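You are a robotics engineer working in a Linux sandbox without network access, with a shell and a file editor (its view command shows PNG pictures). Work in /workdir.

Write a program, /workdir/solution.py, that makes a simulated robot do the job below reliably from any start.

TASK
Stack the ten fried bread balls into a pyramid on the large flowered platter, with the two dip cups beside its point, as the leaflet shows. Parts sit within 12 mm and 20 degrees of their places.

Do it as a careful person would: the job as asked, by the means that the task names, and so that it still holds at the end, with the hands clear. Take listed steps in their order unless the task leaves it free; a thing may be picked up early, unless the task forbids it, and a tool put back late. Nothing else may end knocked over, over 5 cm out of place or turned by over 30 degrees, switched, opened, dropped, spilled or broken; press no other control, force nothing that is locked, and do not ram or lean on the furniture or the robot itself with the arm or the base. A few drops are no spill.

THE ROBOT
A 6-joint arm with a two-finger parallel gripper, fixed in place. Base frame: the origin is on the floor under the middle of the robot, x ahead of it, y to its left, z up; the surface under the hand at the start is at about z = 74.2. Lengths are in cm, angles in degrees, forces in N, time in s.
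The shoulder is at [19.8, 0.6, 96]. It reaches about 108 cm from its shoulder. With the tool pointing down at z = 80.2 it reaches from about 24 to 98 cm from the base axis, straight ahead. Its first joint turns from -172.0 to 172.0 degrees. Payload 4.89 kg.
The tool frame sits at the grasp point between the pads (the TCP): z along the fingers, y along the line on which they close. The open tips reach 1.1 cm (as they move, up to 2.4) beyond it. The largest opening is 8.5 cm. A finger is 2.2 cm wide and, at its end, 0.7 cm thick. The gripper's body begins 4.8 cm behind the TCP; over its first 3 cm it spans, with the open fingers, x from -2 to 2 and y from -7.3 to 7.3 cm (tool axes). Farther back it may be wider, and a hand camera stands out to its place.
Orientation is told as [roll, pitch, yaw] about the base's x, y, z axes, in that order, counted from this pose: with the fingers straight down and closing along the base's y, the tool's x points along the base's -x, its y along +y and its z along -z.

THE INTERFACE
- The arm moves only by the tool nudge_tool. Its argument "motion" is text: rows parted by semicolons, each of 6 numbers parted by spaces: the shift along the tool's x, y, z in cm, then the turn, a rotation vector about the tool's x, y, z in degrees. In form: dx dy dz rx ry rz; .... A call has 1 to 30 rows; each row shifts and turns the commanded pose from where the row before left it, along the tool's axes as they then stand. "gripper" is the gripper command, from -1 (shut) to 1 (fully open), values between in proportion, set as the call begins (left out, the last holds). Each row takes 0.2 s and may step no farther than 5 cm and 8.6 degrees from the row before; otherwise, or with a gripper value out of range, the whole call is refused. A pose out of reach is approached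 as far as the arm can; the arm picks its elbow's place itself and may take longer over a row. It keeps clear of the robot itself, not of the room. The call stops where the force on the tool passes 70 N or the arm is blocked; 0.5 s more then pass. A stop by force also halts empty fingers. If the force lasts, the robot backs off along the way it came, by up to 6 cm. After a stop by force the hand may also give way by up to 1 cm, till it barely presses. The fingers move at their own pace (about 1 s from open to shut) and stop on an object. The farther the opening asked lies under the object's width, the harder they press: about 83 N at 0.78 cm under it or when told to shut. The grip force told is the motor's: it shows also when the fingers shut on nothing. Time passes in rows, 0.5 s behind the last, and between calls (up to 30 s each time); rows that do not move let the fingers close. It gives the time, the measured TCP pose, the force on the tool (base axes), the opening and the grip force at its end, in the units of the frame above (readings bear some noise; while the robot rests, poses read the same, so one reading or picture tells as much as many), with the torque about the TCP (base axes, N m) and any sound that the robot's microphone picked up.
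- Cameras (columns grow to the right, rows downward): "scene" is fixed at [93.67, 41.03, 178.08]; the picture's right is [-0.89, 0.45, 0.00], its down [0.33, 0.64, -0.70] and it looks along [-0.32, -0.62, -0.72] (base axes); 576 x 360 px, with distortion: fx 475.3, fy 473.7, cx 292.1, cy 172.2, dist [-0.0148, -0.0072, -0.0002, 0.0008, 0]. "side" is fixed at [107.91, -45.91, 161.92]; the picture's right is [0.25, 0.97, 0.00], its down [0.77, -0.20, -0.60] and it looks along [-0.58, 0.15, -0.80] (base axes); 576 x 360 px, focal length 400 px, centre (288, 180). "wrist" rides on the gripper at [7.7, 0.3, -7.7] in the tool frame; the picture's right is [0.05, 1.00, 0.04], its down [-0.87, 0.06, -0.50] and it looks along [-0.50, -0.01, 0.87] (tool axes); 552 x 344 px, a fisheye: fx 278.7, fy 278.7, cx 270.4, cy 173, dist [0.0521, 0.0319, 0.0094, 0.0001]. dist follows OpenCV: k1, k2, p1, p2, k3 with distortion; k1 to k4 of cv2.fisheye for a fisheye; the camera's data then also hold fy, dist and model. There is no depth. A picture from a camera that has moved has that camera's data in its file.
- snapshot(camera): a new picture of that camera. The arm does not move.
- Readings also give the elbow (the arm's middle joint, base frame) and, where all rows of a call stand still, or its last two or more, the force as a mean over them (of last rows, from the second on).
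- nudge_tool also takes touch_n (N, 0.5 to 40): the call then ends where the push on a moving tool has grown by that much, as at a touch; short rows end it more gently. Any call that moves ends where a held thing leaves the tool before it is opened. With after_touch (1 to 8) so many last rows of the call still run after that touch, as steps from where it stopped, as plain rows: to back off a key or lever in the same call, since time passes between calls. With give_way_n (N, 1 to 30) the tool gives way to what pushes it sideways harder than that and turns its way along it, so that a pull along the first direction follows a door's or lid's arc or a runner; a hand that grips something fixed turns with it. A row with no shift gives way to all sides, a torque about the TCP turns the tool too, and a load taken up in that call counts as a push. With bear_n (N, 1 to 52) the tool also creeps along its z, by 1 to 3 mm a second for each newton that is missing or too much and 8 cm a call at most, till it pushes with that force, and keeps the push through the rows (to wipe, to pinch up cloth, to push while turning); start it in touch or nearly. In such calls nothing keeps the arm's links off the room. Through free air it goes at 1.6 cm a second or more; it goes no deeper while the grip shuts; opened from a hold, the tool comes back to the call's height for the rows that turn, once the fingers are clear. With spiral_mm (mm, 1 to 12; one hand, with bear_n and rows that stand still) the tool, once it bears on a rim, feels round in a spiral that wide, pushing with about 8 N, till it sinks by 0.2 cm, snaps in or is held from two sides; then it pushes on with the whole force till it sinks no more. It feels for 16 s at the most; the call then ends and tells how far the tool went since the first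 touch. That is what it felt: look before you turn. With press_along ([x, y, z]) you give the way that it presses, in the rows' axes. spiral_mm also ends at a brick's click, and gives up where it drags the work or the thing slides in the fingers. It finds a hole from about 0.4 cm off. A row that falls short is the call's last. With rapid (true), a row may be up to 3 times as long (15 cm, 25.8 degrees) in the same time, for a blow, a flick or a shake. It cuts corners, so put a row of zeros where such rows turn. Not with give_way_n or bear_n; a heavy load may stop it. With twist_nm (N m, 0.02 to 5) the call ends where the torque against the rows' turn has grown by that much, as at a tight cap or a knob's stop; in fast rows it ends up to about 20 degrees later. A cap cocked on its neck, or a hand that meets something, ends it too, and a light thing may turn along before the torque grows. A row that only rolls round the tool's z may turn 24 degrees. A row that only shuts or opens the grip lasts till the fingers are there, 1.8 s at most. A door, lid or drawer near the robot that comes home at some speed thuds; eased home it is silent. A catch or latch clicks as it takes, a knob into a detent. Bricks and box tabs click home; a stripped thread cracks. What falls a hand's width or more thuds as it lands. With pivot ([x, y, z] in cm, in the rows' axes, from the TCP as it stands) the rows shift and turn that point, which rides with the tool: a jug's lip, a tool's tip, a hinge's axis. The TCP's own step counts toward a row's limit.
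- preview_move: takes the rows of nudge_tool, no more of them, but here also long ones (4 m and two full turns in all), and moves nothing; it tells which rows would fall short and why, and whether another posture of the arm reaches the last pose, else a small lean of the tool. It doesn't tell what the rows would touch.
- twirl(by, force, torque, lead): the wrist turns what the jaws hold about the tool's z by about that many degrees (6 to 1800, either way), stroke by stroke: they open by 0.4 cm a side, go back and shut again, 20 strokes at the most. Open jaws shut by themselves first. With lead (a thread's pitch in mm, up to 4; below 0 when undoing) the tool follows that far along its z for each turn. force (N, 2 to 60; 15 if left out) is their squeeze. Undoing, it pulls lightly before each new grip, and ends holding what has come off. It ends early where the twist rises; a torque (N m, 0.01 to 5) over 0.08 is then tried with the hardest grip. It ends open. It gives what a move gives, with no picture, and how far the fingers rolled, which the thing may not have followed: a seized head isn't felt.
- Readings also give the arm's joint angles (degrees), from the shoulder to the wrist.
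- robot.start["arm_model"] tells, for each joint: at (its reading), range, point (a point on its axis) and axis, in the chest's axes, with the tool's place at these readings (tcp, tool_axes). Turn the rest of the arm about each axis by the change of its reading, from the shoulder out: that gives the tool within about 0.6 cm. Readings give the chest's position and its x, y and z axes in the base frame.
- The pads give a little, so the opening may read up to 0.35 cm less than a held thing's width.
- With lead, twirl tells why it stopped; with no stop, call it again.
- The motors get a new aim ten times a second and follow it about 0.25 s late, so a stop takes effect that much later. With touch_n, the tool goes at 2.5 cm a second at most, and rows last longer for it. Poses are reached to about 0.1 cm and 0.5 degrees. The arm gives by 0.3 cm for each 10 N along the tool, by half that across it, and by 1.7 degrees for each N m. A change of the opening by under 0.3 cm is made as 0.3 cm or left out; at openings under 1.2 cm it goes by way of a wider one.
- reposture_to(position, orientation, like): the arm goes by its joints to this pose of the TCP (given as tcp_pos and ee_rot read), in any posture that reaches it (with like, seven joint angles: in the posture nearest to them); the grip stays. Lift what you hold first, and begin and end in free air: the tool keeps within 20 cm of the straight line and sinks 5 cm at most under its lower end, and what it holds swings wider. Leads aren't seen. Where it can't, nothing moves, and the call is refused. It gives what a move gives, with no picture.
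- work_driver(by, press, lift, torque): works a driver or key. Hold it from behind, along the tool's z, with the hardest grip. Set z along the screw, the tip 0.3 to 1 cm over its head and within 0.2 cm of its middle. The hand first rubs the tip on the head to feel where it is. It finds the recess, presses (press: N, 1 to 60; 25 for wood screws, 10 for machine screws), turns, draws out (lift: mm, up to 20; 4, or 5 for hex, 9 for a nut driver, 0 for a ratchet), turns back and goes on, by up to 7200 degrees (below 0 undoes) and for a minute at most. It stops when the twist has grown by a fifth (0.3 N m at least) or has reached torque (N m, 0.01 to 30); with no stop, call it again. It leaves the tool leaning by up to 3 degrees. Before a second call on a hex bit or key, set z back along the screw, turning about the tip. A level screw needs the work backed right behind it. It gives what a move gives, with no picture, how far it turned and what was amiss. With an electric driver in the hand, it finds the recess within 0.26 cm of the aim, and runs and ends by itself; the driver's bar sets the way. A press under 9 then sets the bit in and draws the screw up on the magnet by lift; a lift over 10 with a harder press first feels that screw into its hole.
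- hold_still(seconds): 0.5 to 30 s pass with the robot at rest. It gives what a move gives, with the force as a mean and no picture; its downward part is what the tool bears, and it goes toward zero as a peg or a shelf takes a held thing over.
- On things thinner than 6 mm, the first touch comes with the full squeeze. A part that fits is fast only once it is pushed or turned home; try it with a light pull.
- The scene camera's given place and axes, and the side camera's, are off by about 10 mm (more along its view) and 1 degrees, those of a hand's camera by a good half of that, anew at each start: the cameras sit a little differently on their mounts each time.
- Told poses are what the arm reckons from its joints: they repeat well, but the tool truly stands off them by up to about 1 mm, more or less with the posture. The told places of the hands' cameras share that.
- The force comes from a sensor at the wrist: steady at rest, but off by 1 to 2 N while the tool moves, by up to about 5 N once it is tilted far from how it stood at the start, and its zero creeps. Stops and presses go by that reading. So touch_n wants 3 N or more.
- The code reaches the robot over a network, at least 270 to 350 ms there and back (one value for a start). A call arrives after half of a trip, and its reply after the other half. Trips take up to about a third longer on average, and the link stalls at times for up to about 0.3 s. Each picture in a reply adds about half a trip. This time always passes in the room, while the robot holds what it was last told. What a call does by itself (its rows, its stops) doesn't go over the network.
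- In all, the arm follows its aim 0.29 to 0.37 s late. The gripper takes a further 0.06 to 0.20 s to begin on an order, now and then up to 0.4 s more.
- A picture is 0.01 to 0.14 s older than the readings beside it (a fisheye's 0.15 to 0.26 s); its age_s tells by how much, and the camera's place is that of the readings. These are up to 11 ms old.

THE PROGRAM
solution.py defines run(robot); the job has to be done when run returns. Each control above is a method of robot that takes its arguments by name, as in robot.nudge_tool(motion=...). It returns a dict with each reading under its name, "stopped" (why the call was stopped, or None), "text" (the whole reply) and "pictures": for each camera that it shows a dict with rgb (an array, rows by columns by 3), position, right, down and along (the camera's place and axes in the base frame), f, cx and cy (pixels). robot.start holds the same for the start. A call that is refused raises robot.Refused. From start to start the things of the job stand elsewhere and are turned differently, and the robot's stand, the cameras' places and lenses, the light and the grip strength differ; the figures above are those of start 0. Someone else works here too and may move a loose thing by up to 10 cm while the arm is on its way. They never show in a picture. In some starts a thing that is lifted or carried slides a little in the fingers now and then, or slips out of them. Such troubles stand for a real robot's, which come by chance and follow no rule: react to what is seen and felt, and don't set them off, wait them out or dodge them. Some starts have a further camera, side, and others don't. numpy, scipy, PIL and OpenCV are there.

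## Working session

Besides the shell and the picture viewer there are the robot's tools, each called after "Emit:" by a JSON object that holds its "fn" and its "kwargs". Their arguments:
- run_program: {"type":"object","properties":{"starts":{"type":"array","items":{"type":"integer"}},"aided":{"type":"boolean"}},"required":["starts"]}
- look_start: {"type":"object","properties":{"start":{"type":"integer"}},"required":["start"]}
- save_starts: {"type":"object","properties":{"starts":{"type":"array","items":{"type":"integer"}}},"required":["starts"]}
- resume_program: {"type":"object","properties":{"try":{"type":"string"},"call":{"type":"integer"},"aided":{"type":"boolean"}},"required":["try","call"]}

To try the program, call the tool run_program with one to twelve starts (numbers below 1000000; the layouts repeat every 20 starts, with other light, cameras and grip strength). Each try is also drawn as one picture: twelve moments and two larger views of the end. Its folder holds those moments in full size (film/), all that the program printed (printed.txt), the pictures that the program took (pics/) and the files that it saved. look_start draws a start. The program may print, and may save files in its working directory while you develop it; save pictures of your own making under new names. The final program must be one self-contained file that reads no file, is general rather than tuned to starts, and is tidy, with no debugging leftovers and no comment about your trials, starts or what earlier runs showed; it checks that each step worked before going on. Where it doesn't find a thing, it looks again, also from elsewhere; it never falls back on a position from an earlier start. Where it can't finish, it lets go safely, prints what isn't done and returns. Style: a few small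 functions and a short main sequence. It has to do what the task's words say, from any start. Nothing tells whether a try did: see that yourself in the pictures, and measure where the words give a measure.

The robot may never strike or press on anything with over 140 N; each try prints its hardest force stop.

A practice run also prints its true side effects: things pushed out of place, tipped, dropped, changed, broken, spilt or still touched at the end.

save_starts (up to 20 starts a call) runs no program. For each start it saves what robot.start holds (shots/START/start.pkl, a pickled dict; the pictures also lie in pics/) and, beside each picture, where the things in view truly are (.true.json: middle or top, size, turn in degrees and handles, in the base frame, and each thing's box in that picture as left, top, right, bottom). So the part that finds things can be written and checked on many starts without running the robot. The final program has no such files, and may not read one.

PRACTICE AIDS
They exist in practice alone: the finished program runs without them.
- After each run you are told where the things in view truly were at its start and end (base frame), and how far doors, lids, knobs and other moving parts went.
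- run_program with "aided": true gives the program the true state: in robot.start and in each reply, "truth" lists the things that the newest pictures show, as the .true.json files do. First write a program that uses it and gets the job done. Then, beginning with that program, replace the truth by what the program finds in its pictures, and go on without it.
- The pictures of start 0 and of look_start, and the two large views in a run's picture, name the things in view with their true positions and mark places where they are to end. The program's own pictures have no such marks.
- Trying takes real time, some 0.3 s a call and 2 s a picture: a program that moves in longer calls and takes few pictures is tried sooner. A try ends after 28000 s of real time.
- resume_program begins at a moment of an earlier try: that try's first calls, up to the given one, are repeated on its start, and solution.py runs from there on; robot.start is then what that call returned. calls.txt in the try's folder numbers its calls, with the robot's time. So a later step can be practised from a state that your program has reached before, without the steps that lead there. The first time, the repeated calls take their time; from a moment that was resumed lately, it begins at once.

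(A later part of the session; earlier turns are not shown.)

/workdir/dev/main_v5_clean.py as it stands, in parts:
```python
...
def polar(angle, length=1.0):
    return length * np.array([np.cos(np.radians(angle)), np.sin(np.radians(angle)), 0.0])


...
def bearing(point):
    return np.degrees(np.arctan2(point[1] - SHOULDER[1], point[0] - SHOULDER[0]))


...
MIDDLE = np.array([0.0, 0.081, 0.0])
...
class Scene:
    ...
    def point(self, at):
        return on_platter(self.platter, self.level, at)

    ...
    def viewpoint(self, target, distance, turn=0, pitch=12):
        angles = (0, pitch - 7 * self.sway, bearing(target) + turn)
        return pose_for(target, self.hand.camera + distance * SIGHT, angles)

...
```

View /workdir/dev/z.jpg

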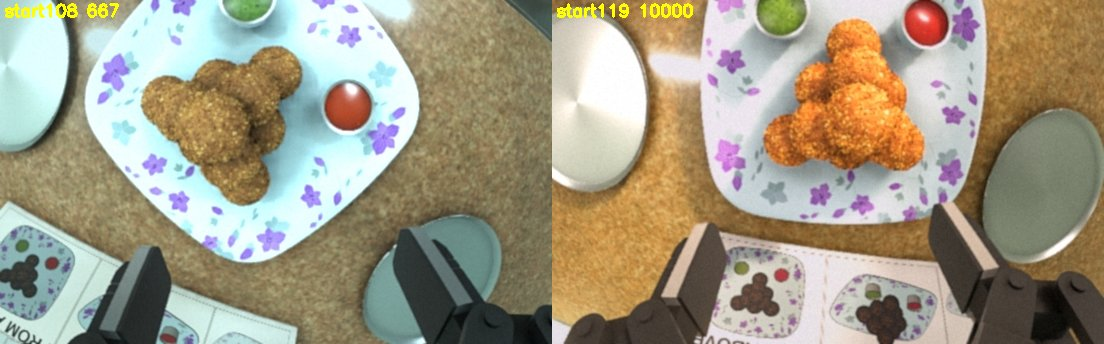

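```bash
cd /workdir && diff dev/main.py solution.py && sed -n 1,430p dev/main.py
```

```text
"""Stack ten bread balls into a pyramid on the flowered platter, with the dip cups beside its point.

The platter is inspected before every move, and the first empty place in the leaflet's order is
filled. After any setback the hand is emptied and the counter is surveyed anew.
Lengths are in cm, angles in degrees; a pose is (x, y, z, roll, pitch, yaw) as the robot tells it.
"""
from collections import namedtuple

import cv2
import numpy as np
from numpy.linalg import norm
from scipy.ndimage import gaussian_filter1d, map_coordinates
from scipy.optimize import least_squares, minimize
from scipy.spatial import cKDTree
from scipy.spatial.transform import Rotation

MOST_MOVES, MOST_SETBACKS = 70, 8  # in all, and in a row


class Setback(Exception):
    """A step did not work out, or things are not where they were seen."""


# ---------------------------------------------------------------- geometry

UP = np.array([0.0, 0.0, 1.0])
LIFT = np.array([0.0, 0.0, 1.0, 0.0, 0.0, 0.0])
FINGERS_DOWN = Rotation.from_euler("y", 180, degrees=True)
SHOULDER = np.array([6.0, 0.0, 96.0])  # on the first joint's axis
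WRIST, WRIST_REACH = np.array([0.0, 0.0, -24.2]), 89.5
ROUGH_COUNTER_Z = 74.2


def unit(vector):
    return vector / norm(vector, axis=-1, keepdims=True)


def polar(angle, length=1.0):
    return length * np.array([np.cos(np.radians(angle)), np.sin(np.radians(angle)), 0.0])


def apart(a, b):
    return norm(a[:2] - b[:2])


def reach(point):
    return apart(point, SHOULDER)


def bearing(point):
    return np.degrees(np.arctan2(point[1] - SHOULDER[1], point[0] - SHOULDER[0]))


def nearest_turn(angle, wanted, period=360):
    return wanted + (angle - wanted + period / 2) % period - period / 2


def within_range(pose):
    """The same pose, its yaw counted so that the wrist can turn to it."""
    return np.r_[pose[:5], nearest_turn(pose[5], bearing(pose) - 13)]


def not_below(z, pose):
    return pose + LIFT * max(z - pose[2], 0)


def attitude(pose):
    return Rotation.from_euler("xyz", pose[3:], degrees=True) * FINGERS_DOWN


def pose_for(target, offset, angles):
    """The pose with `target` at `offset` in the tool frame, leaning outward if reach demands it."""
    upright = Rotation.from_euler("xyz", angles, degrees=True)
    for lean in range(50):
        turn = Rotation.from_rotvec(polar(bearing(target) - 90, lean), degrees=True) * upright
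        tool = turn * FINGERS_DOWN
        if norm(target + tool.apply(WRIST - offset) - SHOULDER) < WRIST_REACH:
            return np.r_[target - tool.apply(offset), turn.as_euler("xyz", degrees=True)]
    raise Setback("a place is out of reach")


# ---------------------------------------------------------------- the leaflet
# In platter widths: x to the right, y to the back, z above the middle of a ball on the platter.

BALL_SIZE, SPACING, LAYER_RISE = 0.163, 0.170, 0.1345
MIDDLE = np.array([0.0, 0.081, 0.0])
Place = namedtuple("Place", "kind at heading slack needs")


def ball_place(angle, ring, layer, *needs):
    at = MIDDLE + polar(angle, ring * SPACING / np.sqrt(3)) + layer * LAYER_RISE * UP
    return Place("ball", at, angle, 0.5 + 0.1 * layer, set(needs))


PLACES = [
    ball_place(90, 1, 0), ball_place(210, 1, 0), ball_place(330, 1, 0),
    ball_place(30, 2, 0, 0, 2), ball_place(150, 2, 0, 0, 1), ball_place(270, 2, 0, 1, 2),
    ball_place(30, 1, 1, 0, 2, 3), ball_place(150, 1, 1, 0, 1, 4), ball_place(270, 1, 1, 1, 2, 5),
    ball_place(90, 0, 2, 6, 7, 8),
    Place("red cup", np.array([-0.227, -0.219, 0.033]), 40, 0.7, set()),
    Place("green cup", np.array([0.227, -0.219, 0.033]), 140, 0.7, set()),
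]

# A ball's centre is its middle, a cup's the middle of its rim. In ball widths: the centre's height
# over a ball's, the radius of the coloured patch, the top and the foot. In cm: how far beyond the
# TCP the centre is held. The tints set the patch off from its ground.
Shape = namedtuple("Shape", "height radius top foot hold tints")
SHAPES = {"ball": Shape(0.0, 0.52, 0.5, 0.5, 1.3, ["golden crust", "ruddy crust"]),
          "red cup": Shape(0.1, 0.45, 0.0, 0.7, 0.3, ["red"]),
          "green cup": Shape(0.1, 0.45, 0.0, 0.7, 0.3, ["green"])}

# The purple marks on the platter's border: x, y, radius.
FLOWERS = np.array([
    [-270, 459, 23], [5, 461, 12], [-83, 429, 31], [75, 399, 32], [-397, 392, 16],
    [-323, 400, 12], [383, 359, 15], [-205, 359, 11], [-34, 325, 12], [-419, 288, 38],
    [410, 260, 45], [-398, 71, 30], [326, 33, 11], [-460, 4, 12], [463, -8, 11],
    [-325, -34, 11], [402, -75, 34], [-409, -260, 44], [423, -295, 46], [33, -326, 12],
    [-381, -358, 15], [204, -361, 11], [-70, -399, 31], [396, -397, 17], [321, -402, 12],
    [83, -428, 32], [269, -460, 21], [-7, -461, 12]]) / 1000


# ---------------------------------------------------------------- pictures

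class View:
    """A picture with its camera; `mount` corrects the camera's told place and axes."""

    def __init__(self, picture, mount):
        self.picture = picture
        self.remount(mount)
        self.lens = np.array([[picture["f"], 0, picture["cx"]],
                              [0, picture.get("fy", picture["f"]), picture["cy"]], [0, 0, 1.0]])
        self.dist = np.array(picture.get("dist", np.zeros(5)), float)
        self.fisheye = picture.get("model") == "fisheye"
        rgb = picture["rgb"].astype(np.float32)
        red, green, blue = cv2.GaussianBlur(rgb, (0, 0), 0.8).transpose(2, 0, 1)
        brightness = (red + green + blue) / 3
        purple = (0.7 * np.minimum(red, blue) + 0.3 * blue - green) / (brightness + 40)
        r, g, b = np.log(red + 8), np.log(green + 8), np.log(blue + 8)
        self.tints = {"golden crust": r - b, "ruddy crust": 3 * (r - g), "red": r - g,
                      "yellow": g - b, "green": 1.5 * g - 0.5 * r - b, "grey": rgb[..., :2].mean(2),
                      "purple": cv2.GaussianBlur(np.clip(purple, 0, 0.3), (0, 0), 1.0)}

    def remount(self, mount):
        axes = np.array([self.picture[name] for name in ("right", "down", "along")], float)
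        self.origin = np.array(self.picture["position"], float) + mount[:3] @ axes
        self.axes = Rotation.from_rotvec(mount[3:], degrees=True).as_matrix() @ axes

    def pixels(self, points):
        local = (points - self.origin) @ self.axes.T
        aside = np.maximum(norm(local[..., :2], axis=-1), 1e-9)
        angle = np.arctan2(aside, local[..., 2])
        if self.fisheye:
            bent = angle * np.polyval([*self.dist[::-1], 1], angle ** 2)
        else:
            slope = np.tan(np.minimum(angle, 1.0))
            bent = slope * np.polyval([*self.dist[[4, 1, 0]], 1], slope ** 2)
        flat = local[..., :2] * (bent / aside)[..., None]
        return flat * self.lens.diagonal()[:2] + self.lens[:2, 2]

    def ray(self, column, row):
        undistort = cv2.fisheye.undistortPoints if self.fisheye else cv2.undistortPoints
        flat = undistort(np.array([[[column, row]]], float), self.lens, self.dist)
        return unit(np.append(flat, 1) @ self.axes)

    def sample(self, tint, points, outside=np.nan):
        at = self.pixels(points)
        return map_coordinates(self.tints[tint], [at[..., 1], at[..., 0]], order=1, cval=outside)


def grid(xs, ys, z=0.0):
    return np.stack(np.broadcast_arrays(xs[:, None], ys, z), -1)


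def best_match(image, template):
    """How well the template fits at best, and the column and row of its corner there."""
    return cv2.minMaxLoc(cv2.matchTemplate(image, template, cv2.TM_CCOEFF_NORMED))[1::2]


def contrast(grey, fine, coarse):
    return cv2.GaussianBlur(grey, (0, 0), fine) / (cv2.GaussianBlur(grey, (0, 0), coarse) + 5) - 1


# ---------------------------------------------------------------- finding the platter
# A platter is (x, y, yaw, width).

def on_platter(platter, z, points):
    x, y, yaw, width = platter
    return [x, y, z] + width * points @ np.array([polar(yaw), polar(yaw + 90), UP])


def rim_share(points):
    """How far out points in platter widths lie: 0 in the middle, 1 on the rounded square rim."""
    return norm(2 * points[..., :2], 4, axis=-1)


def border_pattern():
    """Points on the platter's rising border, and how purple each of them is."""
    points = grid(*[np.arange(-0.5, 0.5, 0.008)] * 2)
    points = points[(rim_share(points) > 0.6) & (rim_share(points) < 0.97)]
    points[:, 2] = 0.05 * np.clip((rim_share(points) - 0.72) / 0.28, 0, 1)
    outside = (norm(points[:, None, :2] - FLOWERS[:, :2], axis=2) - FLOWERS[:, 2]).min(1)
    return points, 1 / (1 + np.exp(outside / 0.005))


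BORDER, BORDER_PURPLE = border_pattern()


def search_platter(view, floor):
    """The best coarse match of the flowers anywhere on the counter: (score, platter)."""
    ground = grid(np.arange(-20, 120, 0.5), np.arange(-110, 110, 0.5), floor + 0.6)
    seen = cv2.GaussianBlur(view.sample("purple", ground, 0), (0, 0), 1.0)
    seen += np.random.default_rng(0).normal(0, 0.005, seen.shape).astype(np.float32)
    window = grid(*[np.arange(-32, 33) * 0.5] * 2)[..., None, :2]
    spread = FLOWERS[:, 2] ** 2 / 2 + 0.00125
    best = (-1,)
    for width in (25, 27, 29):
        for yaw in range(0, 180, 8):
            marks = on_platter((0, 0, yaw, width), 0, FLOWERS)[:, :2]
            blots = np.exp(-((window - marks) ** 2).sum(-1) / width ** 2 / spread)
            drawn = (blots @ (FLOWERS[:, 2] ** 2 / spread)).astype(np.float32)
            score, (j, i) = best_match(seen, drawn)
            middle = ground[i + 32, j + 32, :2]
            best = max(best, (score, *middle, nearest_turn(yaw, bearing(middle) - 90, 180), width))
    return best[0], np.array(best[1:])


def platter_match(view, floor, platter):
    seen = view.sample("purple", on_platter(platter, floor, BORDER))
    shown = ~np.isnan(seen)
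    if shown.sum() < 500 or not seen[shown].any():
        return 0.0
    return np.corrcoef(seen[shown], BORDER_PURPLE[shown])[0, 1]


def platter_has_moved(view, floor, platter):
    shifts = [np.r_[polar(angle), 0] for angle in range(0, 360, 45)]
    beside = [platter_match(view, floor, platter + shift) for shift in shifts]
    return platter_match(view, floor, platter) < max(0.4, *beside)


def fit_platter(view, floor, guess):
    simplex = guess + np.r_[np.zeros((1, 4)), np.diag([0.5, 0.5, 3, 0.8])]
    fit = minimize(lambda x: -platter_match(view, floor, x), guess, method="Nelder-Mead",
                   options=dict(initial_simplex=simplex, xatol=0.01, fatol=1e-4))
    return -fit.fun, fit.x


# ---------------------------------------------------------------- finding round things

SPOKES = np.array([polar(angle)[:2] for angle in range(0, 360, 6)])
HUE = ("red", "yellow")  # the tints by which a colour is told
Round = namedtuple("Round", "centre radius share hue")  # share: how much of the outline shows


def fit_circle(points, tolerance):
    """The circle of about unit radius through most points: middle, radius, points on it."""
    rows, sums = np.c_[2 * points, np.ones(len(points))], (points ** 2).sum(1)
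    picks = np.random.default_rng(0).integers(len(points), size=(150, 3))
    fits = (np.linalg.pinv(rows[picks]) @ sums[picks][..., None])[..., 0]
    for _ in range(3):
        radii = np.sqrt(np.abs(fits[:, 2] + (fits[:, :2] ** 2).sum(1)))
        misses = np.abs(norm(points - fits[:, None, :2], axis=2) - radii[:, None])
        best = np.argmin(np.minimum(misses, tolerance).sum(1) + 99 * (np.abs(radii - 1) > 0.25))
        middle, on_it = fits[best, :2], misses[best] < tolerance
        fits = np.linalg.lstsq(rows[on_it], sums[on_it], rcond=None)[0][None]
    return middle, radii[best], on_it.sum()


def trace(view, tint, guess, radius):
    """Fit the outline of a ball, or of the sauce in a cup, that is at the height of `guess`."""
    centre, spoke = guess, np.arange(len(SPOKES))
    for play in (0.57, 0.32):
        normal = unit(view.origin - centre) if "crust" in tint else UP
        across = unit(np.cross(normal, view.axes[1]))
        plane = radius * np.array([across, np.cross(normal, across)])
        rings = np.arange(1 - play, 1 + play, 0.01)[:, None, None] * SPOKES
        seen = view.sample(tint, centre + rings @ plane)
        step = np.nan_to_num(gaussian_filter1d(seen, 2.5, axis=0, order=1))[12:-12].argmin(0) + 12
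        inner = np.median(np.nan_to_num(seen[0]))
        outer = np.minimum(seen[step + 6, spoke], seen[step + 12, spoke])
        edge = outer < np.minimum(seen[step - 12, spoke], inner) - max(0.15, 0.22 * inner)
        if edge.sum() < 12:
            return None
        pixel = norm(centre - view.origin) / view.lens[0, 0] / radius
        middle, scale, count = fit_circle(rings[step, spoke][edge], max(0.04, 0.8 * pixel))
        if not 0.6 < scale < 1.4:
            return None
        centre, radius = centre + middle @ plane, radius * scale
    hue = [np.median(view.sample(name, centre + SPOKES @ plane / 2, 0)) for name in HUE]
    depth = (guess[2] - view.origin[2]) / (centre[2] - view.origin[2])
    centre = view.origin + depth * (centre - view.origin)
    return Round(centre, depth * radius, count / len(SPOKES), hue)


def blobs(view, tint, z, radius):
    """Where at height z there are patches of a tint that could hold about this radius."""
    smooth = cv2.medianBlur(view.tints[tint], 5)
    unglared = cv2.morphologyEx(smooth, cv2.MORPH_CLOSE, np.ones((7, 7)))
    guesses = []
    for level in np.arange(1.5, 0.2, -0.12):
        inset = cv2.distanceTransform((unglared > level).astype(np.uint8), cv2.DIST_L2, 5)
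        peaks = (inset > 4) & (inset < 100) & (inset == cv2.dilate(inset, np.ones((11, 11))))
        for row, column in np.argwhere(peaks):
            ray = view.ray(column, row)
            distance = (z - view.origin[2]) / min(ray[2], -0.01)
            guess, scale = view.origin + distance * ray, distance / view.lens[0, 0] / radius
            if (ray[2] < -0.5 and 0.55 < inset[row, column] * scale < 1.3
                    and all(apart(guess, other) > 0.3 * radius for other in guesses)):
                guesses.append(guess)
    return guesses


def spot(view, tints, z, radius):
    """All round patches of these tints that have about this radius at height z."""
    found = []
    for tint in tints:
        for guess in blobs(view, tint, z, radius):
            if all(apart(guess, other.centre) > radius or other.share < 0.6 for other in found):
                patch = trace(view, tint, guess, radius)
                if patch and patch.share >= 0.4 and 0.8 < patch.radius / radius < 1.22:
                    found.append(patch)
    found.sort(key=lambda patch: -patch.share)
    return [patch for i, patch in enumerate(found)
            if all(apart(patch.centre, better.centre) > radius for better in found[:i])]


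def has_colour(kind, hue, ball_hue):
    """Colours are judged against that of the balls, as the camera's cast is not known."""
    (red, yellow), (ball_red, ball_yellow) = hue, ball_hue
    if kind == "ball":
        return (np.abs(red - ball_red) < 0.18) & (yellow > 0.5 * ball_yellow)
    if kind == "red cup":
        return red > ball_red + 0.2
    return (red < ball_red - 0.3) & (yellow - red / 2 > 0.3)


def relief(left, right, centre, ball_hue):
    """Points on ball-coloured surfaces above the level of `centre`, from a level stereo pair."""
    along, cell = unit((right.origin - left.origin) * [1, 1, 0]), 0.07
    ground = grid(np.arange(-17, 17, cell), np.arange(-21, 17, cell))
    ground = centre + ground @ np.array([np.cross(UP, along), along, UP])
    pair = [contrast(view.sample("grey", ground, 0), 0.7, 6) for view in (left, right)]
    pair = [np.clip(128 + 250 * grain, 0, 255).astype(np.uint8) for grain in pair]
    matcher = cv2.StereoSGBM_create(-4, 64, 5, P1=200, P2=1600, disp12MaxDiff=1, uniquenessRatio=10,
                                    preFilterCap=63, mode=cv2.STEREO_SGBM_MODE_HH)
    shift = np.maximum(matcher.compute(*pair) / 16 * cell, 0)
    hue = [cv2.blur(left.sample(name, ground, 0), (5, 5)) for name in HUE]
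    crust = cv2.erode(has_colour("ball", hue, ball_hue).astype(np.uint8), np.ones((5, 5)))
    rise = shift / (shift + norm(right.origin - left.origin))
    return (ground + rise[..., None] * (left.origin - ground))[(shift > 0) & (crust > 0)]


def spheres(points, radius):
    """The centres of the spheres of this radius that show well in a relief."""
    points = points[np.unique(np.round(points / 0.2), axis=0, return_index=True)[1]]
    random, centres = np.random.default_rng(0), []
    while len(points) > 50:
        patches = points[cKDTree(points).query(random.choice(points, 200), 40)[1]]
        middles = patches.mean(1)
        normals = np.linalg.svd(patches - middles[:, None], full_matrices=False)[2][:, 2]
        guesses = middles - radius * normals * np.sign(normals[:, 2:])
        votes = (np.abs(norm(points - guesses[:, None], axis=2) - radius) < 0.2).sum(1)
        if votes.max() < 60:
            break
        centre = guesses[votes.argmax()]
        for _ in range(2):
            skin = points[np.abs(norm(points - centre, axis=1) - radius) < 0.3]
            centre = least_squares(lambda c: norm(skin - c, axis=1) - radius, centre,
                                   loss="cauchy", f_scale=0.07).x
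        above = norm(points - centre, axis=1) - radius
        if (np.abs(above) < 0.15).sum() > 35 * radius ** 2:
            centres.append(centre)
        points = points[above > 0.3]
    return centres


def has_slid(before, after, centre):
    """Whether the crust of the ball held at `centre` has shifted between two wrist pictures."""
    at = tuple(after.pixels(centre))
    old, new = [cv2.getRectSubPix(contrast(view.tints["grey"], 1, 5), (side, side), at)
                for view, side in ((before, 51), (after, 91))]
    score, corner = best_match(new, old)
    return score < 0.3 or norm(np.subtract(corner, 20)) > 4


# ---------------------------------------------------------------- the hand

FULL_OPENING, STILL = 8.5, np.zeros(6)
SIGHT = np.array([-0.26, 0.0, 0.966])  # a line of sight past the fingers, in the tool frame
HAND_OUTLINE = np.array([[x * sx, y * sy, z] for sx in (1, -1) for sy in (1, -1) for x, y, z in (
    (1.1, 3.0, 1.9), (1.1, 3.7, 1.9), (0, 3.7, 1.9), (0, 4.6, -0.5), (0, 6, -2.5), (2, 7.3, -4.8))])
Load = namedtuple("Load", "kind origin offset grasp")


class Hand:
    def __init__(self, robot):
        self.robot, self.reading, self.load = robot, robot.start, None
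        camera = robot.start["pictures"]["wrist"]["position"]
        self.camera = attitude(self.pose).inv().apply(camera - self.pose[:3])

    @property
    def pose(self):
        return np.r_[self.reading["tcp_pos"], self.reading["ee_rot"]].astype(float)

    @property
    def opening(self):
        return self.reading["grip_width"]

    def send(self, rows, **options):
        """Run these rows; tell why the robot stopped short, if it did."""
        for first in range(0, len(rows), 30):
            motion = "; ".join(" ".join(f"{v:.4f}" for v in row) for row in rows[first:first + 30])
            self.reading = self.robot.nudge_tool(motion=motion, **options)
            if self.reading["stopped"]:
                break
        return self.reading["stopped"]

    def move(self, *waypoints, step=4.0, rest=2, **options):
        """Go through these poses in straight lines."""
        corners = [within_range(pose) for pose in (self.pose, *waypoints)]
        path = corners[:1]
        for a, b in zip(corners, corners[1:]):
            count = int(max(norm((b - a)[:3]) / step, norm((b - a)[3:]) / 6.5)) + 1
            path += list(np.linspace(a, b, count + 1)[1:])
        rows = [np.r_[attitude(a).inv().apply((b - a)[:3]),
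                      (attitude(a).inv() * attitude(b)).as_rotvec(degrees=True)]
                for a, b in zip(path, path[1:])]
        if self.send(rows + [STILL] * rest, **options):
            raise Setback(self.reading["stopped"])
```

```bash
cd /workdir && sed -n 430,850p dev/main.py
```

```text
    def travel(self, goal, clear_z):
        """Go up to `clear_z`, across and down. Tall things stand at the back, so cross in front."""
        near, far = sorted((self.pose, goal), key=reach)
        corner = np.r_[(SHOULDER + polar(bearing(far), reach(near)))[:2], far[2:]]
        self.move(*[not_below(clear_z, pose) for pose in (self.pose, corner, goal)], goal)

    def mean_force(self, seconds):
        self.reading = self.robot.hold_still(seconds=seconds)
        return np.array(self.reading.get("mean force", self.reading["wrist_force"]))

    def touch_down(self, z, hollow):
        """Sink by millimetres to about this height, until the load is borne.

        A firm seat pushes back hard. Balls give way, with a force that ebbs at rest; its slant
        leads down into the hollow between them, where the load is borne from all sides.
        """
        upward, slants, step = [self.mean_force(0.5)[2]], [], -0.1 * UP
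        for _ in range(24):
            self.send([np.r_[attitude(self.pose).inv().apply(step), 0, 0, 0], STILL])
            force, height, step = self.mean_force(1.5), self.pose[2] - z, -0.1 * UP
            if height < -0.6 or force[2] - min(upward[-2:]) > 1.3 + 2 * max(height, 0):
                return
            upward.append(force[2])
            ebb = force - self.mean_force(5) if height < 0.35 else np.zeros(3)
            if ebb[2] > 0.09:
                slants.append(ebb[:2] / ebb[2])
                falls = (slants @ SPOKES.T).min(0)
                if not hollow or falls.max() < 0.2:
                    return
                step = np.r_[0.12 * SPOKES[falls.argmax()], 0]

    def open_to(self, opening):
        return self.send([STILL] * 2, gripper=float(np.clip(2 * opening / FULL_OPENING - 1, -1, 1)))

    def stroke(self, way):
        """Open (1) or close (-1) the jaws by their shortest stroke; a longer one strikes hard."""
        before = self.opening
        for order in (0.235, 0.3, 0.4, 0.6):  # too small an order is left out
            if self.open_to(before + way * order) or abs(self.opening - before) > 0.08:
                return

    def grip_force(self):
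        forces = []
        for _ in range(3):
            self.reading = self.robot.hold_still(seconds=0.5)
            forces.append(self.reading["grip_force"])
        return np.median(forces)

    def grip_gently(self, width):
        """Close on a soft thing stroke by stroke, until it is held, far short of a dent."""
        self.open_to(width + 0.42)
        self.stroke(-1)
        for enough in (2.1, 1.3, 1.0):
            self.stroke(-1)
            if self.grip_force() > enough:
                return True
        return False

    def grip_firmly(self, width):
        for squeeze in (-0.15, 0.2, 0.5):
            self.open_to(width - squeeze)
        return self.grip_force() > 8

    def holds(self):
        if self.load and self.grip_force() < 0.4:
            self.load = None
        return self.load is not None

    def let_go(self, width):
        """Ease the fingers off a thing of this width, and open them fully only above it."""
        self.load = None
        for _ in range(7):
            if self.opening > width + 0.4:
                self.move(self.pose + 5 * LIFT, step=1.5, rest=1)
                return self.open_to(FULL_OPENING)
            self.stroke(1)
        raise Setback("the jaws do not open")


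# ---------------------------------------------------------------- what is where

class Scene:
    """What has been seen, and the ways of looking for it."""

    def __init__(self, hand):
        self.hand, self.mount, self.calibrated = hand, np.zeros(6), False
        self.level = ROUGH_COUNTER_Z + 2.6  # of the middle of a ball on a plate, until measured
        self.size = 4.4  # of a ball or cup, likewise
        self.platter = self.ball_hue = None
        self.loose, self.served = {kind: [] for kind in SHAPES}, {kind: [] for kind in SHAPES}
        self.filled, self.plate_spots, self.setbacks = set(), [], 0

    @property
    def floor(self):
        return self.level - self.size / 2

    @property
    def sway(self):
        """After setbacks in a row, things are viewed and grasped from other sides."""
        return (0, 0, 1, -1)[self.setbacks % 4]

    def point(self, at):
        return on_platter(self.platter, self.level, at)

    def is_served(self, centre):
        x, y, yaw, width = self.platter
        return rim_share(np.array([polar(yaw), polar(yaw + 90)]) @ (centre - [x, y, 0]) / width) < 1

    def view(self, camera="wrist"):
        picture = self.hand.robot.snapshot(camera=camera)["pictures"][camera]
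        return View(picture, self.mount * (camera == "wrist"))

    def viewpoint(self, target, distance, turn=0, pitch=12):
        angles = (0, pitch - 7 * self.sway, bearing(target) + turn)
        return pose_for(target, self.hand.camera + distance * SIGHT, angles)

    def look(self, pose):
        self.hand.travel(pose, self.level + 14)
        return self.view()

    def outlines(self, view, kind, raised=0.0):
        shape = SHAPES[kind]
        z = self.level + raised + shape.height * self.size
        return spot(view, shape.tints, z, shape.radius * self.size)

    def see(self, view, kind, raised=0.0, share=0.4):
        return [patch.centre for patch in self.outlines(view, kind, raised)
                if patch.share >= share and has_colour(kind, patch.hue, self.ball_hue)]

    def sweep(self, about):
        """Views of the counter to both sides of a point."""
        spread = 12 + 4 * self.sway
        for distance, way in ((reach(about), 1), (reach(about) - 20, -1)):
            for side in (3, 1, -1, -3):
                target = SHOULDER + polar(bearing(about) + way * side * spread, max(distance, 30))
                yield self.look(self.viewpoint(np.r_[target[:2], self.level], 40))

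    def glances(self):
        for camera in self.hand.robot.start["pictures"]:
            yield self.view(camera)
        yield from self.sweep(SHOULDER + polar(bearing(self.hand.pose), 55))

    def find_platter(self):
        for glance in self.glances():
            score, rough = search_platter(glance, self.floor)
            if score > 0.5 and reach(rough) < WRIST_REACH:
                view = self.look(self.viewpoint(np.r_[rough[:2], self.level], 38, pitch=5))
                score, platter = fit_platter(view, self.floor, search_platter(view, self.floor)[1])
                if score > 0.55:
                    self.platter = platter
                    return
        raise Setback("the platter is not to be seen")

    def gather(self, views, kind):
        """The things of a kind off the platter on which two views agree."""
        seen = [centre for view in views for centre in self.see(view, kind, share=0.55)]
        things = []
        while seen:
            group = max(([c for c in seen if apart(c, seed) < 2.2] for seed in seen), key=len)
            if len(group) < 2:
                break
            things.append(np.median(group, 0))
            seen = [centre for centre in seen if apart(centre, things[-1]) > 3.2]
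        return [centre for centre in things if not self.is_served(centre)]

    def calibrate(self, views):
        """Learn the balls' colour and height, and the camera's mount, from views round them."""
        patches = [patch for view in views for patch in self.outlines(view, "ball")]
        hues = [patch.hue for patch in patches if patch.share > 0.6]
        self.ball_hue = np.median(hues, 0) if hues else None
        balls = np.array(self.gather(views, "ball") if hues else [])
        if len(balls) < 3:
            raise Setback("the balls are not to be seen")
        nearest = min(balls, key=reach)
        plate = balls[norm(balls - nearest, axis=1) < 20].mean(0)
        stations = ((26, -70, 0), (22, -30, 15), (24, 0, -20), (30, 35, 10), (22, 70, -5))
        views = views + [self.look(self.viewpoint(plate, *station)) for station in stations]
        sightings = []
        for view in views:
            seen = np.reshape(self.see(view, "ball", share=0.6), (-1, 3))
            gaps = norm(seen[:, None] - balls, axis=2)
            known = gaps.min(1) < 2.5
            sightings.append((view, gaps.argmin(1)[known], view.pixels(seen[known])))

        def misses(x):
            centres = np.c_[x[7:].reshape(-1, 2), np.full(len(balls), x[6])]
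            for view in views:
                view.remount(x[:6])
            errors = [(view.pixels(centres[which]) - at).ravel() for view, which, at in sightings]
            return np.concatenate(errors + [0.3 * x[:6]])

        guess = np.r_[self.mount, self.level, balls[:, :2].ravel()]
        fit = least_squares(misses, guess, loss="soft_l1", f_scale=0.4).x
        seen_close = sum(len(which) for _, which, _ in sightings[-len(stations):])
        if seen_close < 10 or np.percentile(np.abs(misses(fit)), 80) > 1:
            raise Setback("the views of the balls disagree")
        shadow = 0.2  # an outline takes in a little of the dark under the ball
        self.mount, self.level, self.calibrated = fit[:6], fit[6] + shadow, True

    def survey(self):
        self.find_platter()
        views = list(self.sweep(self.platter))
        if not self.calibrated:
            self.size = BALL_SIZE * self.platter[3]
            self.calibrate(views)
        self.loose = {kind: self.gather(views, kind) for kind in SHAPES}
        self.plate_spots = self.plate_spots or list(self.loose["ball"])

    def inspect(self):
        """Measure the platter and all that is on it."""
        pose = self.viewpoint(self.point(MIDDLE / 2), 27)
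        aside = np.r_[polar(pose[5] + 90, 2.5), 0, 0, 0]
        left, right = self.look(pose + aside), self.look(pose - aside)
        match, platter = fit_platter(left, self.floor, self.platter)
        if match < 0.55:
            raise Setback("the platter has moved")
        self.platter, self.size = platter, BALL_SIZE * platter[3]
        balls = spheres(relief(left, right, self.point(np.zeros(3)), self.ball_hue), self.size / 2)
        seen = {"ball": [ball for ball in balls if ball[2] < self.level + 1.5
                         or apart(ball, self.point(MIDDLE)) < 1.5 * self.size]}  # low, or stacked
        for kind in ("red cup", "green cup"):
            seen[kind] = self.see(left, kind, 0.5) or self.see(right, kind, 0.5)
        self.served = {kind: list(filter(self.is_served, seen[kind])) for kind in SHAPES}

    def empty_places(self):
        self.filled = set()
        for i, place in enumerate(PLACES):
            gaps = [centre - self.point(place.at) for centre in self.served[place.kind]]
            if any(norm(gap[:2]) < place.slack and abs(gap[2]) < 0.8 for gap in gaps):
                self.filled.add(i)
        for i, place in reversed(list(enumerate(PLACES))):
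            if i in self.filled and place.at[2] > 0:
                self.filled |= place.needs  # what bears a ball is there, though hidden
            elif not place.needs <= self.filled:
                self.filled.discard(i)  # a corner would be in the fingers' way
        return [place for i, place in enumerate(PLACES) if i not in self.filled]

    def strays(self, kind):
        """The things of a kind that are on the platter but not in a place."""
        places = [self.point(PLACES[i].at) for i in self.filled]
        return [c for c in self.served[kind] if all(norm(c - at) > self.size / 2 for at in places)]

    def spare_place(self, load):
        """Where a load can be left: a ball on a free spot of a plate, a cup where it came from."""
        things = sum(self.loose.values(), [])
        free = [at for at in self.plate_spots
                if all(apart(at, thing) > 1.2 * self.size for thing in things)]
        if load.kind != "ball" or not free:
            return load.origin
        return min(free, key=lambda at: (reach(at) > WRIST_REACH - 2, apart(at, self.hand.pose)))


# ---------------------------------------------------------------- moving things

def best_grasp(scene, kind, centre):
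    """The grasp that leaves the hand most room, with its camera toward the robot: (room, pose)."""
    things = sum([*scene.loose.values(), *scene.served.values()], [])
    others = np.reshape([at for at in things if norm(at - centre) > scene.size / 2], (-1, 3))
    body = np.vstack([HAND_OUTLINE, scene.hand.camera + 2 * UP])

    def room(pose):
        outline = pose[:3] + attitude(pose).apply(body)
        gaps = norm(outline[:, None] - others, axis=2) - scene.size / 2
        return min(gaps.min(initial=1.2), outline[:, 2].min() - scene.floor + 0.5)

    turns = sorted(range(-90, 90, 6), key=lambda turn: abs(turn - 30 * scene.sway))
    offset, ahead = SHAPES[kind].hold * UP, bearing(scene.platter)
    best = max((pose_for(centre, offset, (0, 0, ahead + turn)) for turn in turns), key=room)
    return room(best), best


def measure(scene, kind, centre):
    """Look straight down on a loose thing, for its exact centre."""
    for seen in scene.see(scene.look(scene.viewpoint(centre, 18, pitch=15)), kind):
        if apart(seen, centre) < 2.0:
            return seen
    raise Setback(f"the {kind} is not where it was")


def is_still_there(scene, kind, centre):
    view, shape = scene.view(), SHAPES[kind]
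    patches = [trace(view, tint, centre, shape.radius * scene.size) for tint in shape.tints]
    return any(patch.share > 0.35 and apart(patch.centre, centre) < 0.7
               for patch in patches if patch)


def pick_up(hand, scene, kind, centre):
    """Bring the fingertips just over a thing, see that it is still there, and take hold of it."""
    shape, loose = SHAPES[kind], not scene.is_served(centre)
    _, grasp = best_grasp(scene, kind, centre)
    hand.open_to(scene.size + 1.3)
    over = grasp + (shape.top * scene.size + 2.6 - shape.hold) * LIFT
    hand.travel(over, grasp[2] + 6 if loose else scene.level + 14)
    if loose and not is_still_there(scene, kind, centre):
        raise Setback(f"the {kind} has moved")
    hand.move(grasp + 0.3 * LIFT, step=1.0, touch_n=5)
    hand.move(grasp)
    grip = hand.grip_gently if kind == "ball" else hand.grip_firmly
    if not grip(scene.size):
        raise Setback(f"the fingers missed the {kind}")
    hand.load = Load(kind, centre, shape.hold * UP, grasp)
    scene.loose[kind] = [other for other in scene.loose[kind] if apart(other, centre) > 2.0]


def carry(hand, scene, *waypoints):
    """Bring the load over the last waypoint, just high enough to clear what lies on the way."""
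    size, shape, start = scene.size, SHAPES[hand.load.kind], hand.pose
    if hand.load.kind == "ball" and not scene.is_served(start[:3]):
        home = min([*scene.plate_spots, waypoints[0]], key=lambda at: apart(at, start))
        waypoints = (np.r_[home[:2], start[2:]], *waypoints)  # the clear way back for a runaway
    corners = [within_range(pose) for pose in (start, *waypoints)]
    legs = zip(corners, corners[1:])
    path = np.vstack([np.linspace(a, b, int(apart(a, b) / 2) + 2) for a, b in legs])
    balls = scene.served["ball"] + scene.loose["ball"]
    rims = scene.level + SHAPES["red cup"].height * size
    for pose in path:
        tops = [ball[2] + size / 2 for ball in balls if apart(ball, pose) < 1.75 * size]
        pose[2] = max(tops, default=rims) + 1.3 + shape.foot * size + shape.hold
    hand.move(*path, step=2.2)


def set_down(hand, scene, pose, hollow=False):
    hand.move(np.r_[pose[:2], hand.pose[2], pose[3:]], pose + 1.0 * LIFT, step=1.0, touch_n=5)
    hand.move(pose + 0.55 * LIFT, step=0.2)
    hand.touch_down(pose[2], hollow)
    hand.let_go(scene.size)


def put_aside(hand, scene):
    """Leave the load on a spare place, turned only about the upright."""
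    load, centre = hand.load, scene.spare_place(hand.load)
    turn = bearing(centre) - bearing(load.origin)
    pose = pose_for(centre, load.offset, load.grasp[3:] + turn * UP)
    carry(hand, scene, pose)
    set_down(hand, scene, pose)
    scene.loose[load.kind].append(centre)


def serve(hand, scene, place):
    """Put the load in its place, unless it has slid or the platter has moved on the way."""
    load, gripped = hand.load, scene.view()
    yaw = scene.platter[2] + place.heading
    if load.kind == "ball":
        route, yaw = [place.at], nearest_turn(yaw, bearing(scene.platter), 180)
    else:
        route = [place.at * [1, 2.5, 1], place.at]  # from the front, clear of the pyramid
    poses = [pose_for(scene.point(at), load.offset, (0, 0, yaw)) for at in route]
    carry(hand, scene, *poses)
    view = scene.view()
    if load.kind == "ball" and has_slid(gripped, view, hand.pose[:3] - load.offset):
        raise Setback("the ball has slid in the fingers")
    if platter_has_moved(view, scene.floor, scene.platter):
        raise Setback("the platter has moved")
    set_down(hand, scene, poses[-1], hollow=place.at[2] > LAYER_RISE / 2)


def fill(hand, scene, place):
    """Make one move toward filling a place. Strays go first, so that the platter is clear."""
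    kind, strays = place.kind, scene.strays(place.kind)
    if strays:
        centre = max(strays, key=lambda stray: stray[2] + best_grasp(scene, kind, stray)[0])
    elif scene.loose[kind]:
        centre = measure(scene, kind, min(scene.loose[kind], key=reach))
    else:
        raise Setback(f"no {kind} is to be seen")
    pick_up(hand, scene, kind, centre)
    leaning = norm(hand.load.grasp[3:5]) > 0.5
    if leaning or len(strays) > 1:
        put_aside(hand, scene)
    else:
        serve(hand, scene, place)


def empty_hand(hand, scene):
    if hand.holds():
        put_aside(hand, scene)
    elif hand.opening < FULL_OPENING - 1:
        hand.let_go(scene.size)


def withdraw(hand, scene):
    """End with the hand empty and well above everything."""
    for _ in range(3):
        try:
            empty_hand(hand, scene)
            return hand.move(not_below(scene.level + 28, hand.pose))
        except (Setback, hand.robot.Refused) as trouble:
            print("Trouble in withdrawing:", trouble)


def run(robot):
    hand = Hand(robot)
    scene, empty = Scene(hand), PLACES
    for move in range(MOST_MOVES):
        try:
            if move == 0 or scene.setbacks:
                empty_hand(hand, scene)
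                scene.survey()
            scene.inspect()
            empty = scene.empty_places()
            if empty:
                fill(hand, scene, empty[0])
            scene.setbacks = 0
        except (Setback, robot.Refused) as trouble:
            print("Looking again:", trouble)
            scene.setbacks += 1
        if not empty or scene.setbacks == MOST_SETBACKS:
            break
    withdraw(hand, scene)
    if empty:
        print("Not done. Not in place:", ", ".join(place.kind for place in empty))
    else:
        print("The pyramid and both cups are in place.")
```

```bash
cd /workdir && python - <<'E'
p='dev/main.py'
s=open(p).read()
old="        pose = self.viewpoint(self.point(MIDDLE / 2), 27)\n"
new="        nearer = self.point(MIDDLE / 2) - polar(bearing(self.platter), 3.5)  # so that the cups show\n        pose = self.viewpoint(nearer, 27, pitch=19)\n"
if old in s:
    s=s.replace(old,new); open(p,'w').write(s)
print(new in open(p).read(), max(map(len,open(p).read().splitlines())))
E
diff dev/main.py dev/main_v5_clean.py; cp dev/main.py solution.py; python -c "import solution"; cat dev/pics.py; cat dev/chk.py
```

```text
True 100
641,642c641
<         nearer = self.point(MIDDLE / 2) - polar(bearing(self.platter), 3.5)  # so that the cups show
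<         pose = self.viewpoint(nearer, 27, pitch=19)
---
>         pose = self.viewpoint(self.point(MIDDLE / 2), 27)
import json,glob,numpy as np,cv2
from PIL import Image
def index(run):
    d=f'/workdir/runs/{run}'
    calls=[int(l.split()[0]) for l in open(d+'/calls.txt') if 'snapshot' in l]
    files=sorted([f for f in glob.glob(d+'/pics/*.png') if not f.split('/')[-1].startswith('000_')],key=lambda f:int(f.split('/')[-1].split('_')[0]))
    return dict(zip(calls[-len(files):] if len(files)<len(calls) and 0 else calls,files))
def pic(run,call):
    I=index(run); c=max(k for k in I if k<=call); f=I[c]
    p=json.load(open(f[:-4]+'.json')); p['rgb']=np.array(Image.open(f).convert('RGB')); return p
def sheet(items,cols=3,out='/workdir/dev/z.jpg'):
    ims=[]
    for run,c in items:
        im=cv2.resize(pic(run,c)['rgb'],(552,344)); cv2.putText(im,f'{run[4:]} {c}',(4,16),0,.55,(255,255,0),2); ims.append(im)
    while len(ims)%cols: ims.append(ims[0]*0)
    Image.fromarray(np.vstack([np.hstack(ims[i:i+cols]) for i in range(0,len(ims),cols)])).save(out,quality=85)
"""usage: chk.py start 'px py yaw' 'x y z; ... (10 balls, red, green)'"""
import sys,json,glob,numpy as np
from scipy.optimize import linear_sum_assignment as lsa
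from main import *
def chk(start,plat,things):
    W=None
    for f in glob.glob(f'/workdir/shots/{start%20}/pics/*.true.json')+glob.glob(f'/workdir/shots/{start%20+20}/pics/*.true.json'):
        T=json.load(open(f)); T=T['things'] if isinstance(T,dict) else T
        W=next((t['size'][0] for t in T if 'flowered' in t['name']),W)
    W=W or {3:29.0,12:27.6,14:27.0}[start%20]
    P=np.array([x.split() for x in things.split(';')],float); p=(*map(float,plat.split()),W)
    z0=P[:10,2].min(); at=np.array([q.at for q in PLACES]); at[:10,:2]=MIDDLE[:2]+(at[:10,:2]-MIDDLE[:2])*.176/SPACING; at[:10,2]*=.1275/LAYER_RISE
    G=on_platter(p,z0,at); C=norm(P[:10,None]-G[:10],axis=2); i,j=lsa(C.T)
    print(start,'balls mm',np.round(10*C.T[i,j]).astype(int),'cups mm',np.round(10*norm((P[10:]-G[10:])[:,:2],axis=1)).astype(int))
for l in sys.stdin:
    if l.strip(): a,b,c=l.split('|'); chk(int(a),b,c)
```

Emit:
{"fn": "run_program", "kwargs": {"starts": [108]}}

```text
start 108: the program ran to its end; ended at 1483 s after 696 calls; force stops 0; side effects: none; picture: runs/055_start108/film.png
truly, at the start (base frame, cm): fried bread ball middle [36.4, -53.1, 75.9], turned -56.0 degrees; fried bread ball middle [88.9, -25.5, 75.9], turned 103.0 degrees; fried bread ball middle [42.5, -54.7, 75.9], turned 10.0 degrees; fried bread ball middle [95.2, -21.7, 75.9], turned -17.0 degrees; fried bread ball middle [46.1, -45.1, 75.9], turned 74.0 degrees; fried bread ball middle [96.2, -15.6, 75.9], turned 173.0 degrees; fried bread ball middle [38.5, -42.1, 75.9], turned 74.0 degrees; fried bread ball middle [86.2, -13.9, 75.9], turned -147.0 degrees; fried bread ball middle [33.2, -48.3, 75.9], turned 84.0 degrees; fried bread ball middle [86.0, -20.1, 75.9], turned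 -1.0 degrees; tomato sauce cup middle [67.6, -5.0, 74.9], turned -160.0 degrees; mint chutney cup middle [31.2, -33.1, 74.9], turned -87.0 degrees; large flowered platter middle [60.0, -27.0, 74.2], turned -168.0 degrees; steel draining plate middle [40.2, -48.3, 74.0], turned 34.0 degrees
truly, at the end (base frame, cm): fried bread ball middle [56.6, -32.6, 76.0], turned 13.0 degrees; fried bread ball middle [63.5, -29.6, 79.5], turned 110.0 degrees; fried bread ball middle [66.3, -30.6, 76.0], turned 18.0 degrees; fried bread ball middle [60.8, -28.9, 83.1], turned -73.0 degrees; fried bread ball middle [58.1, -28.0, 76.0], turned 82.0 degrees; fried bread ball middle [60.1, -26.1, 79.6], turned 120.0 degrees; fried bread ball middle [61.5, -31.6, 76.0], turned 23.0 degrees; fried bread ball middle [59.7, -23.4, 76.0], turned -173.0 degrees; fried bread ball middle [62.9, -26.7, 76.0], turned 154.0 degrees; fried bread ball middle [58.8, -30.8, 79.5], turned 68.0 degrees; tomato sauce cup middle [64.9, -19.8, 75.4], turned 100.0 degrees; mint chutney cup middle [53.0, -22.1, 75.4], turned -88.0 degrees; large flowered platter middle [60.3, -26.5, 74.2], turned -168.0 degrees; platter leaflet middle [74.7, -55.6, 86.1], turned -145.0 degrees; steel draining plate middle [40.2, -48.3, 74.0], turned 34.0 degrees; steel draining plate middle [90.8, -18.7, 74.0], turned 34.0 degrees
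Looking again: the red cup has moved
The pyramid and both cups are in place.
```

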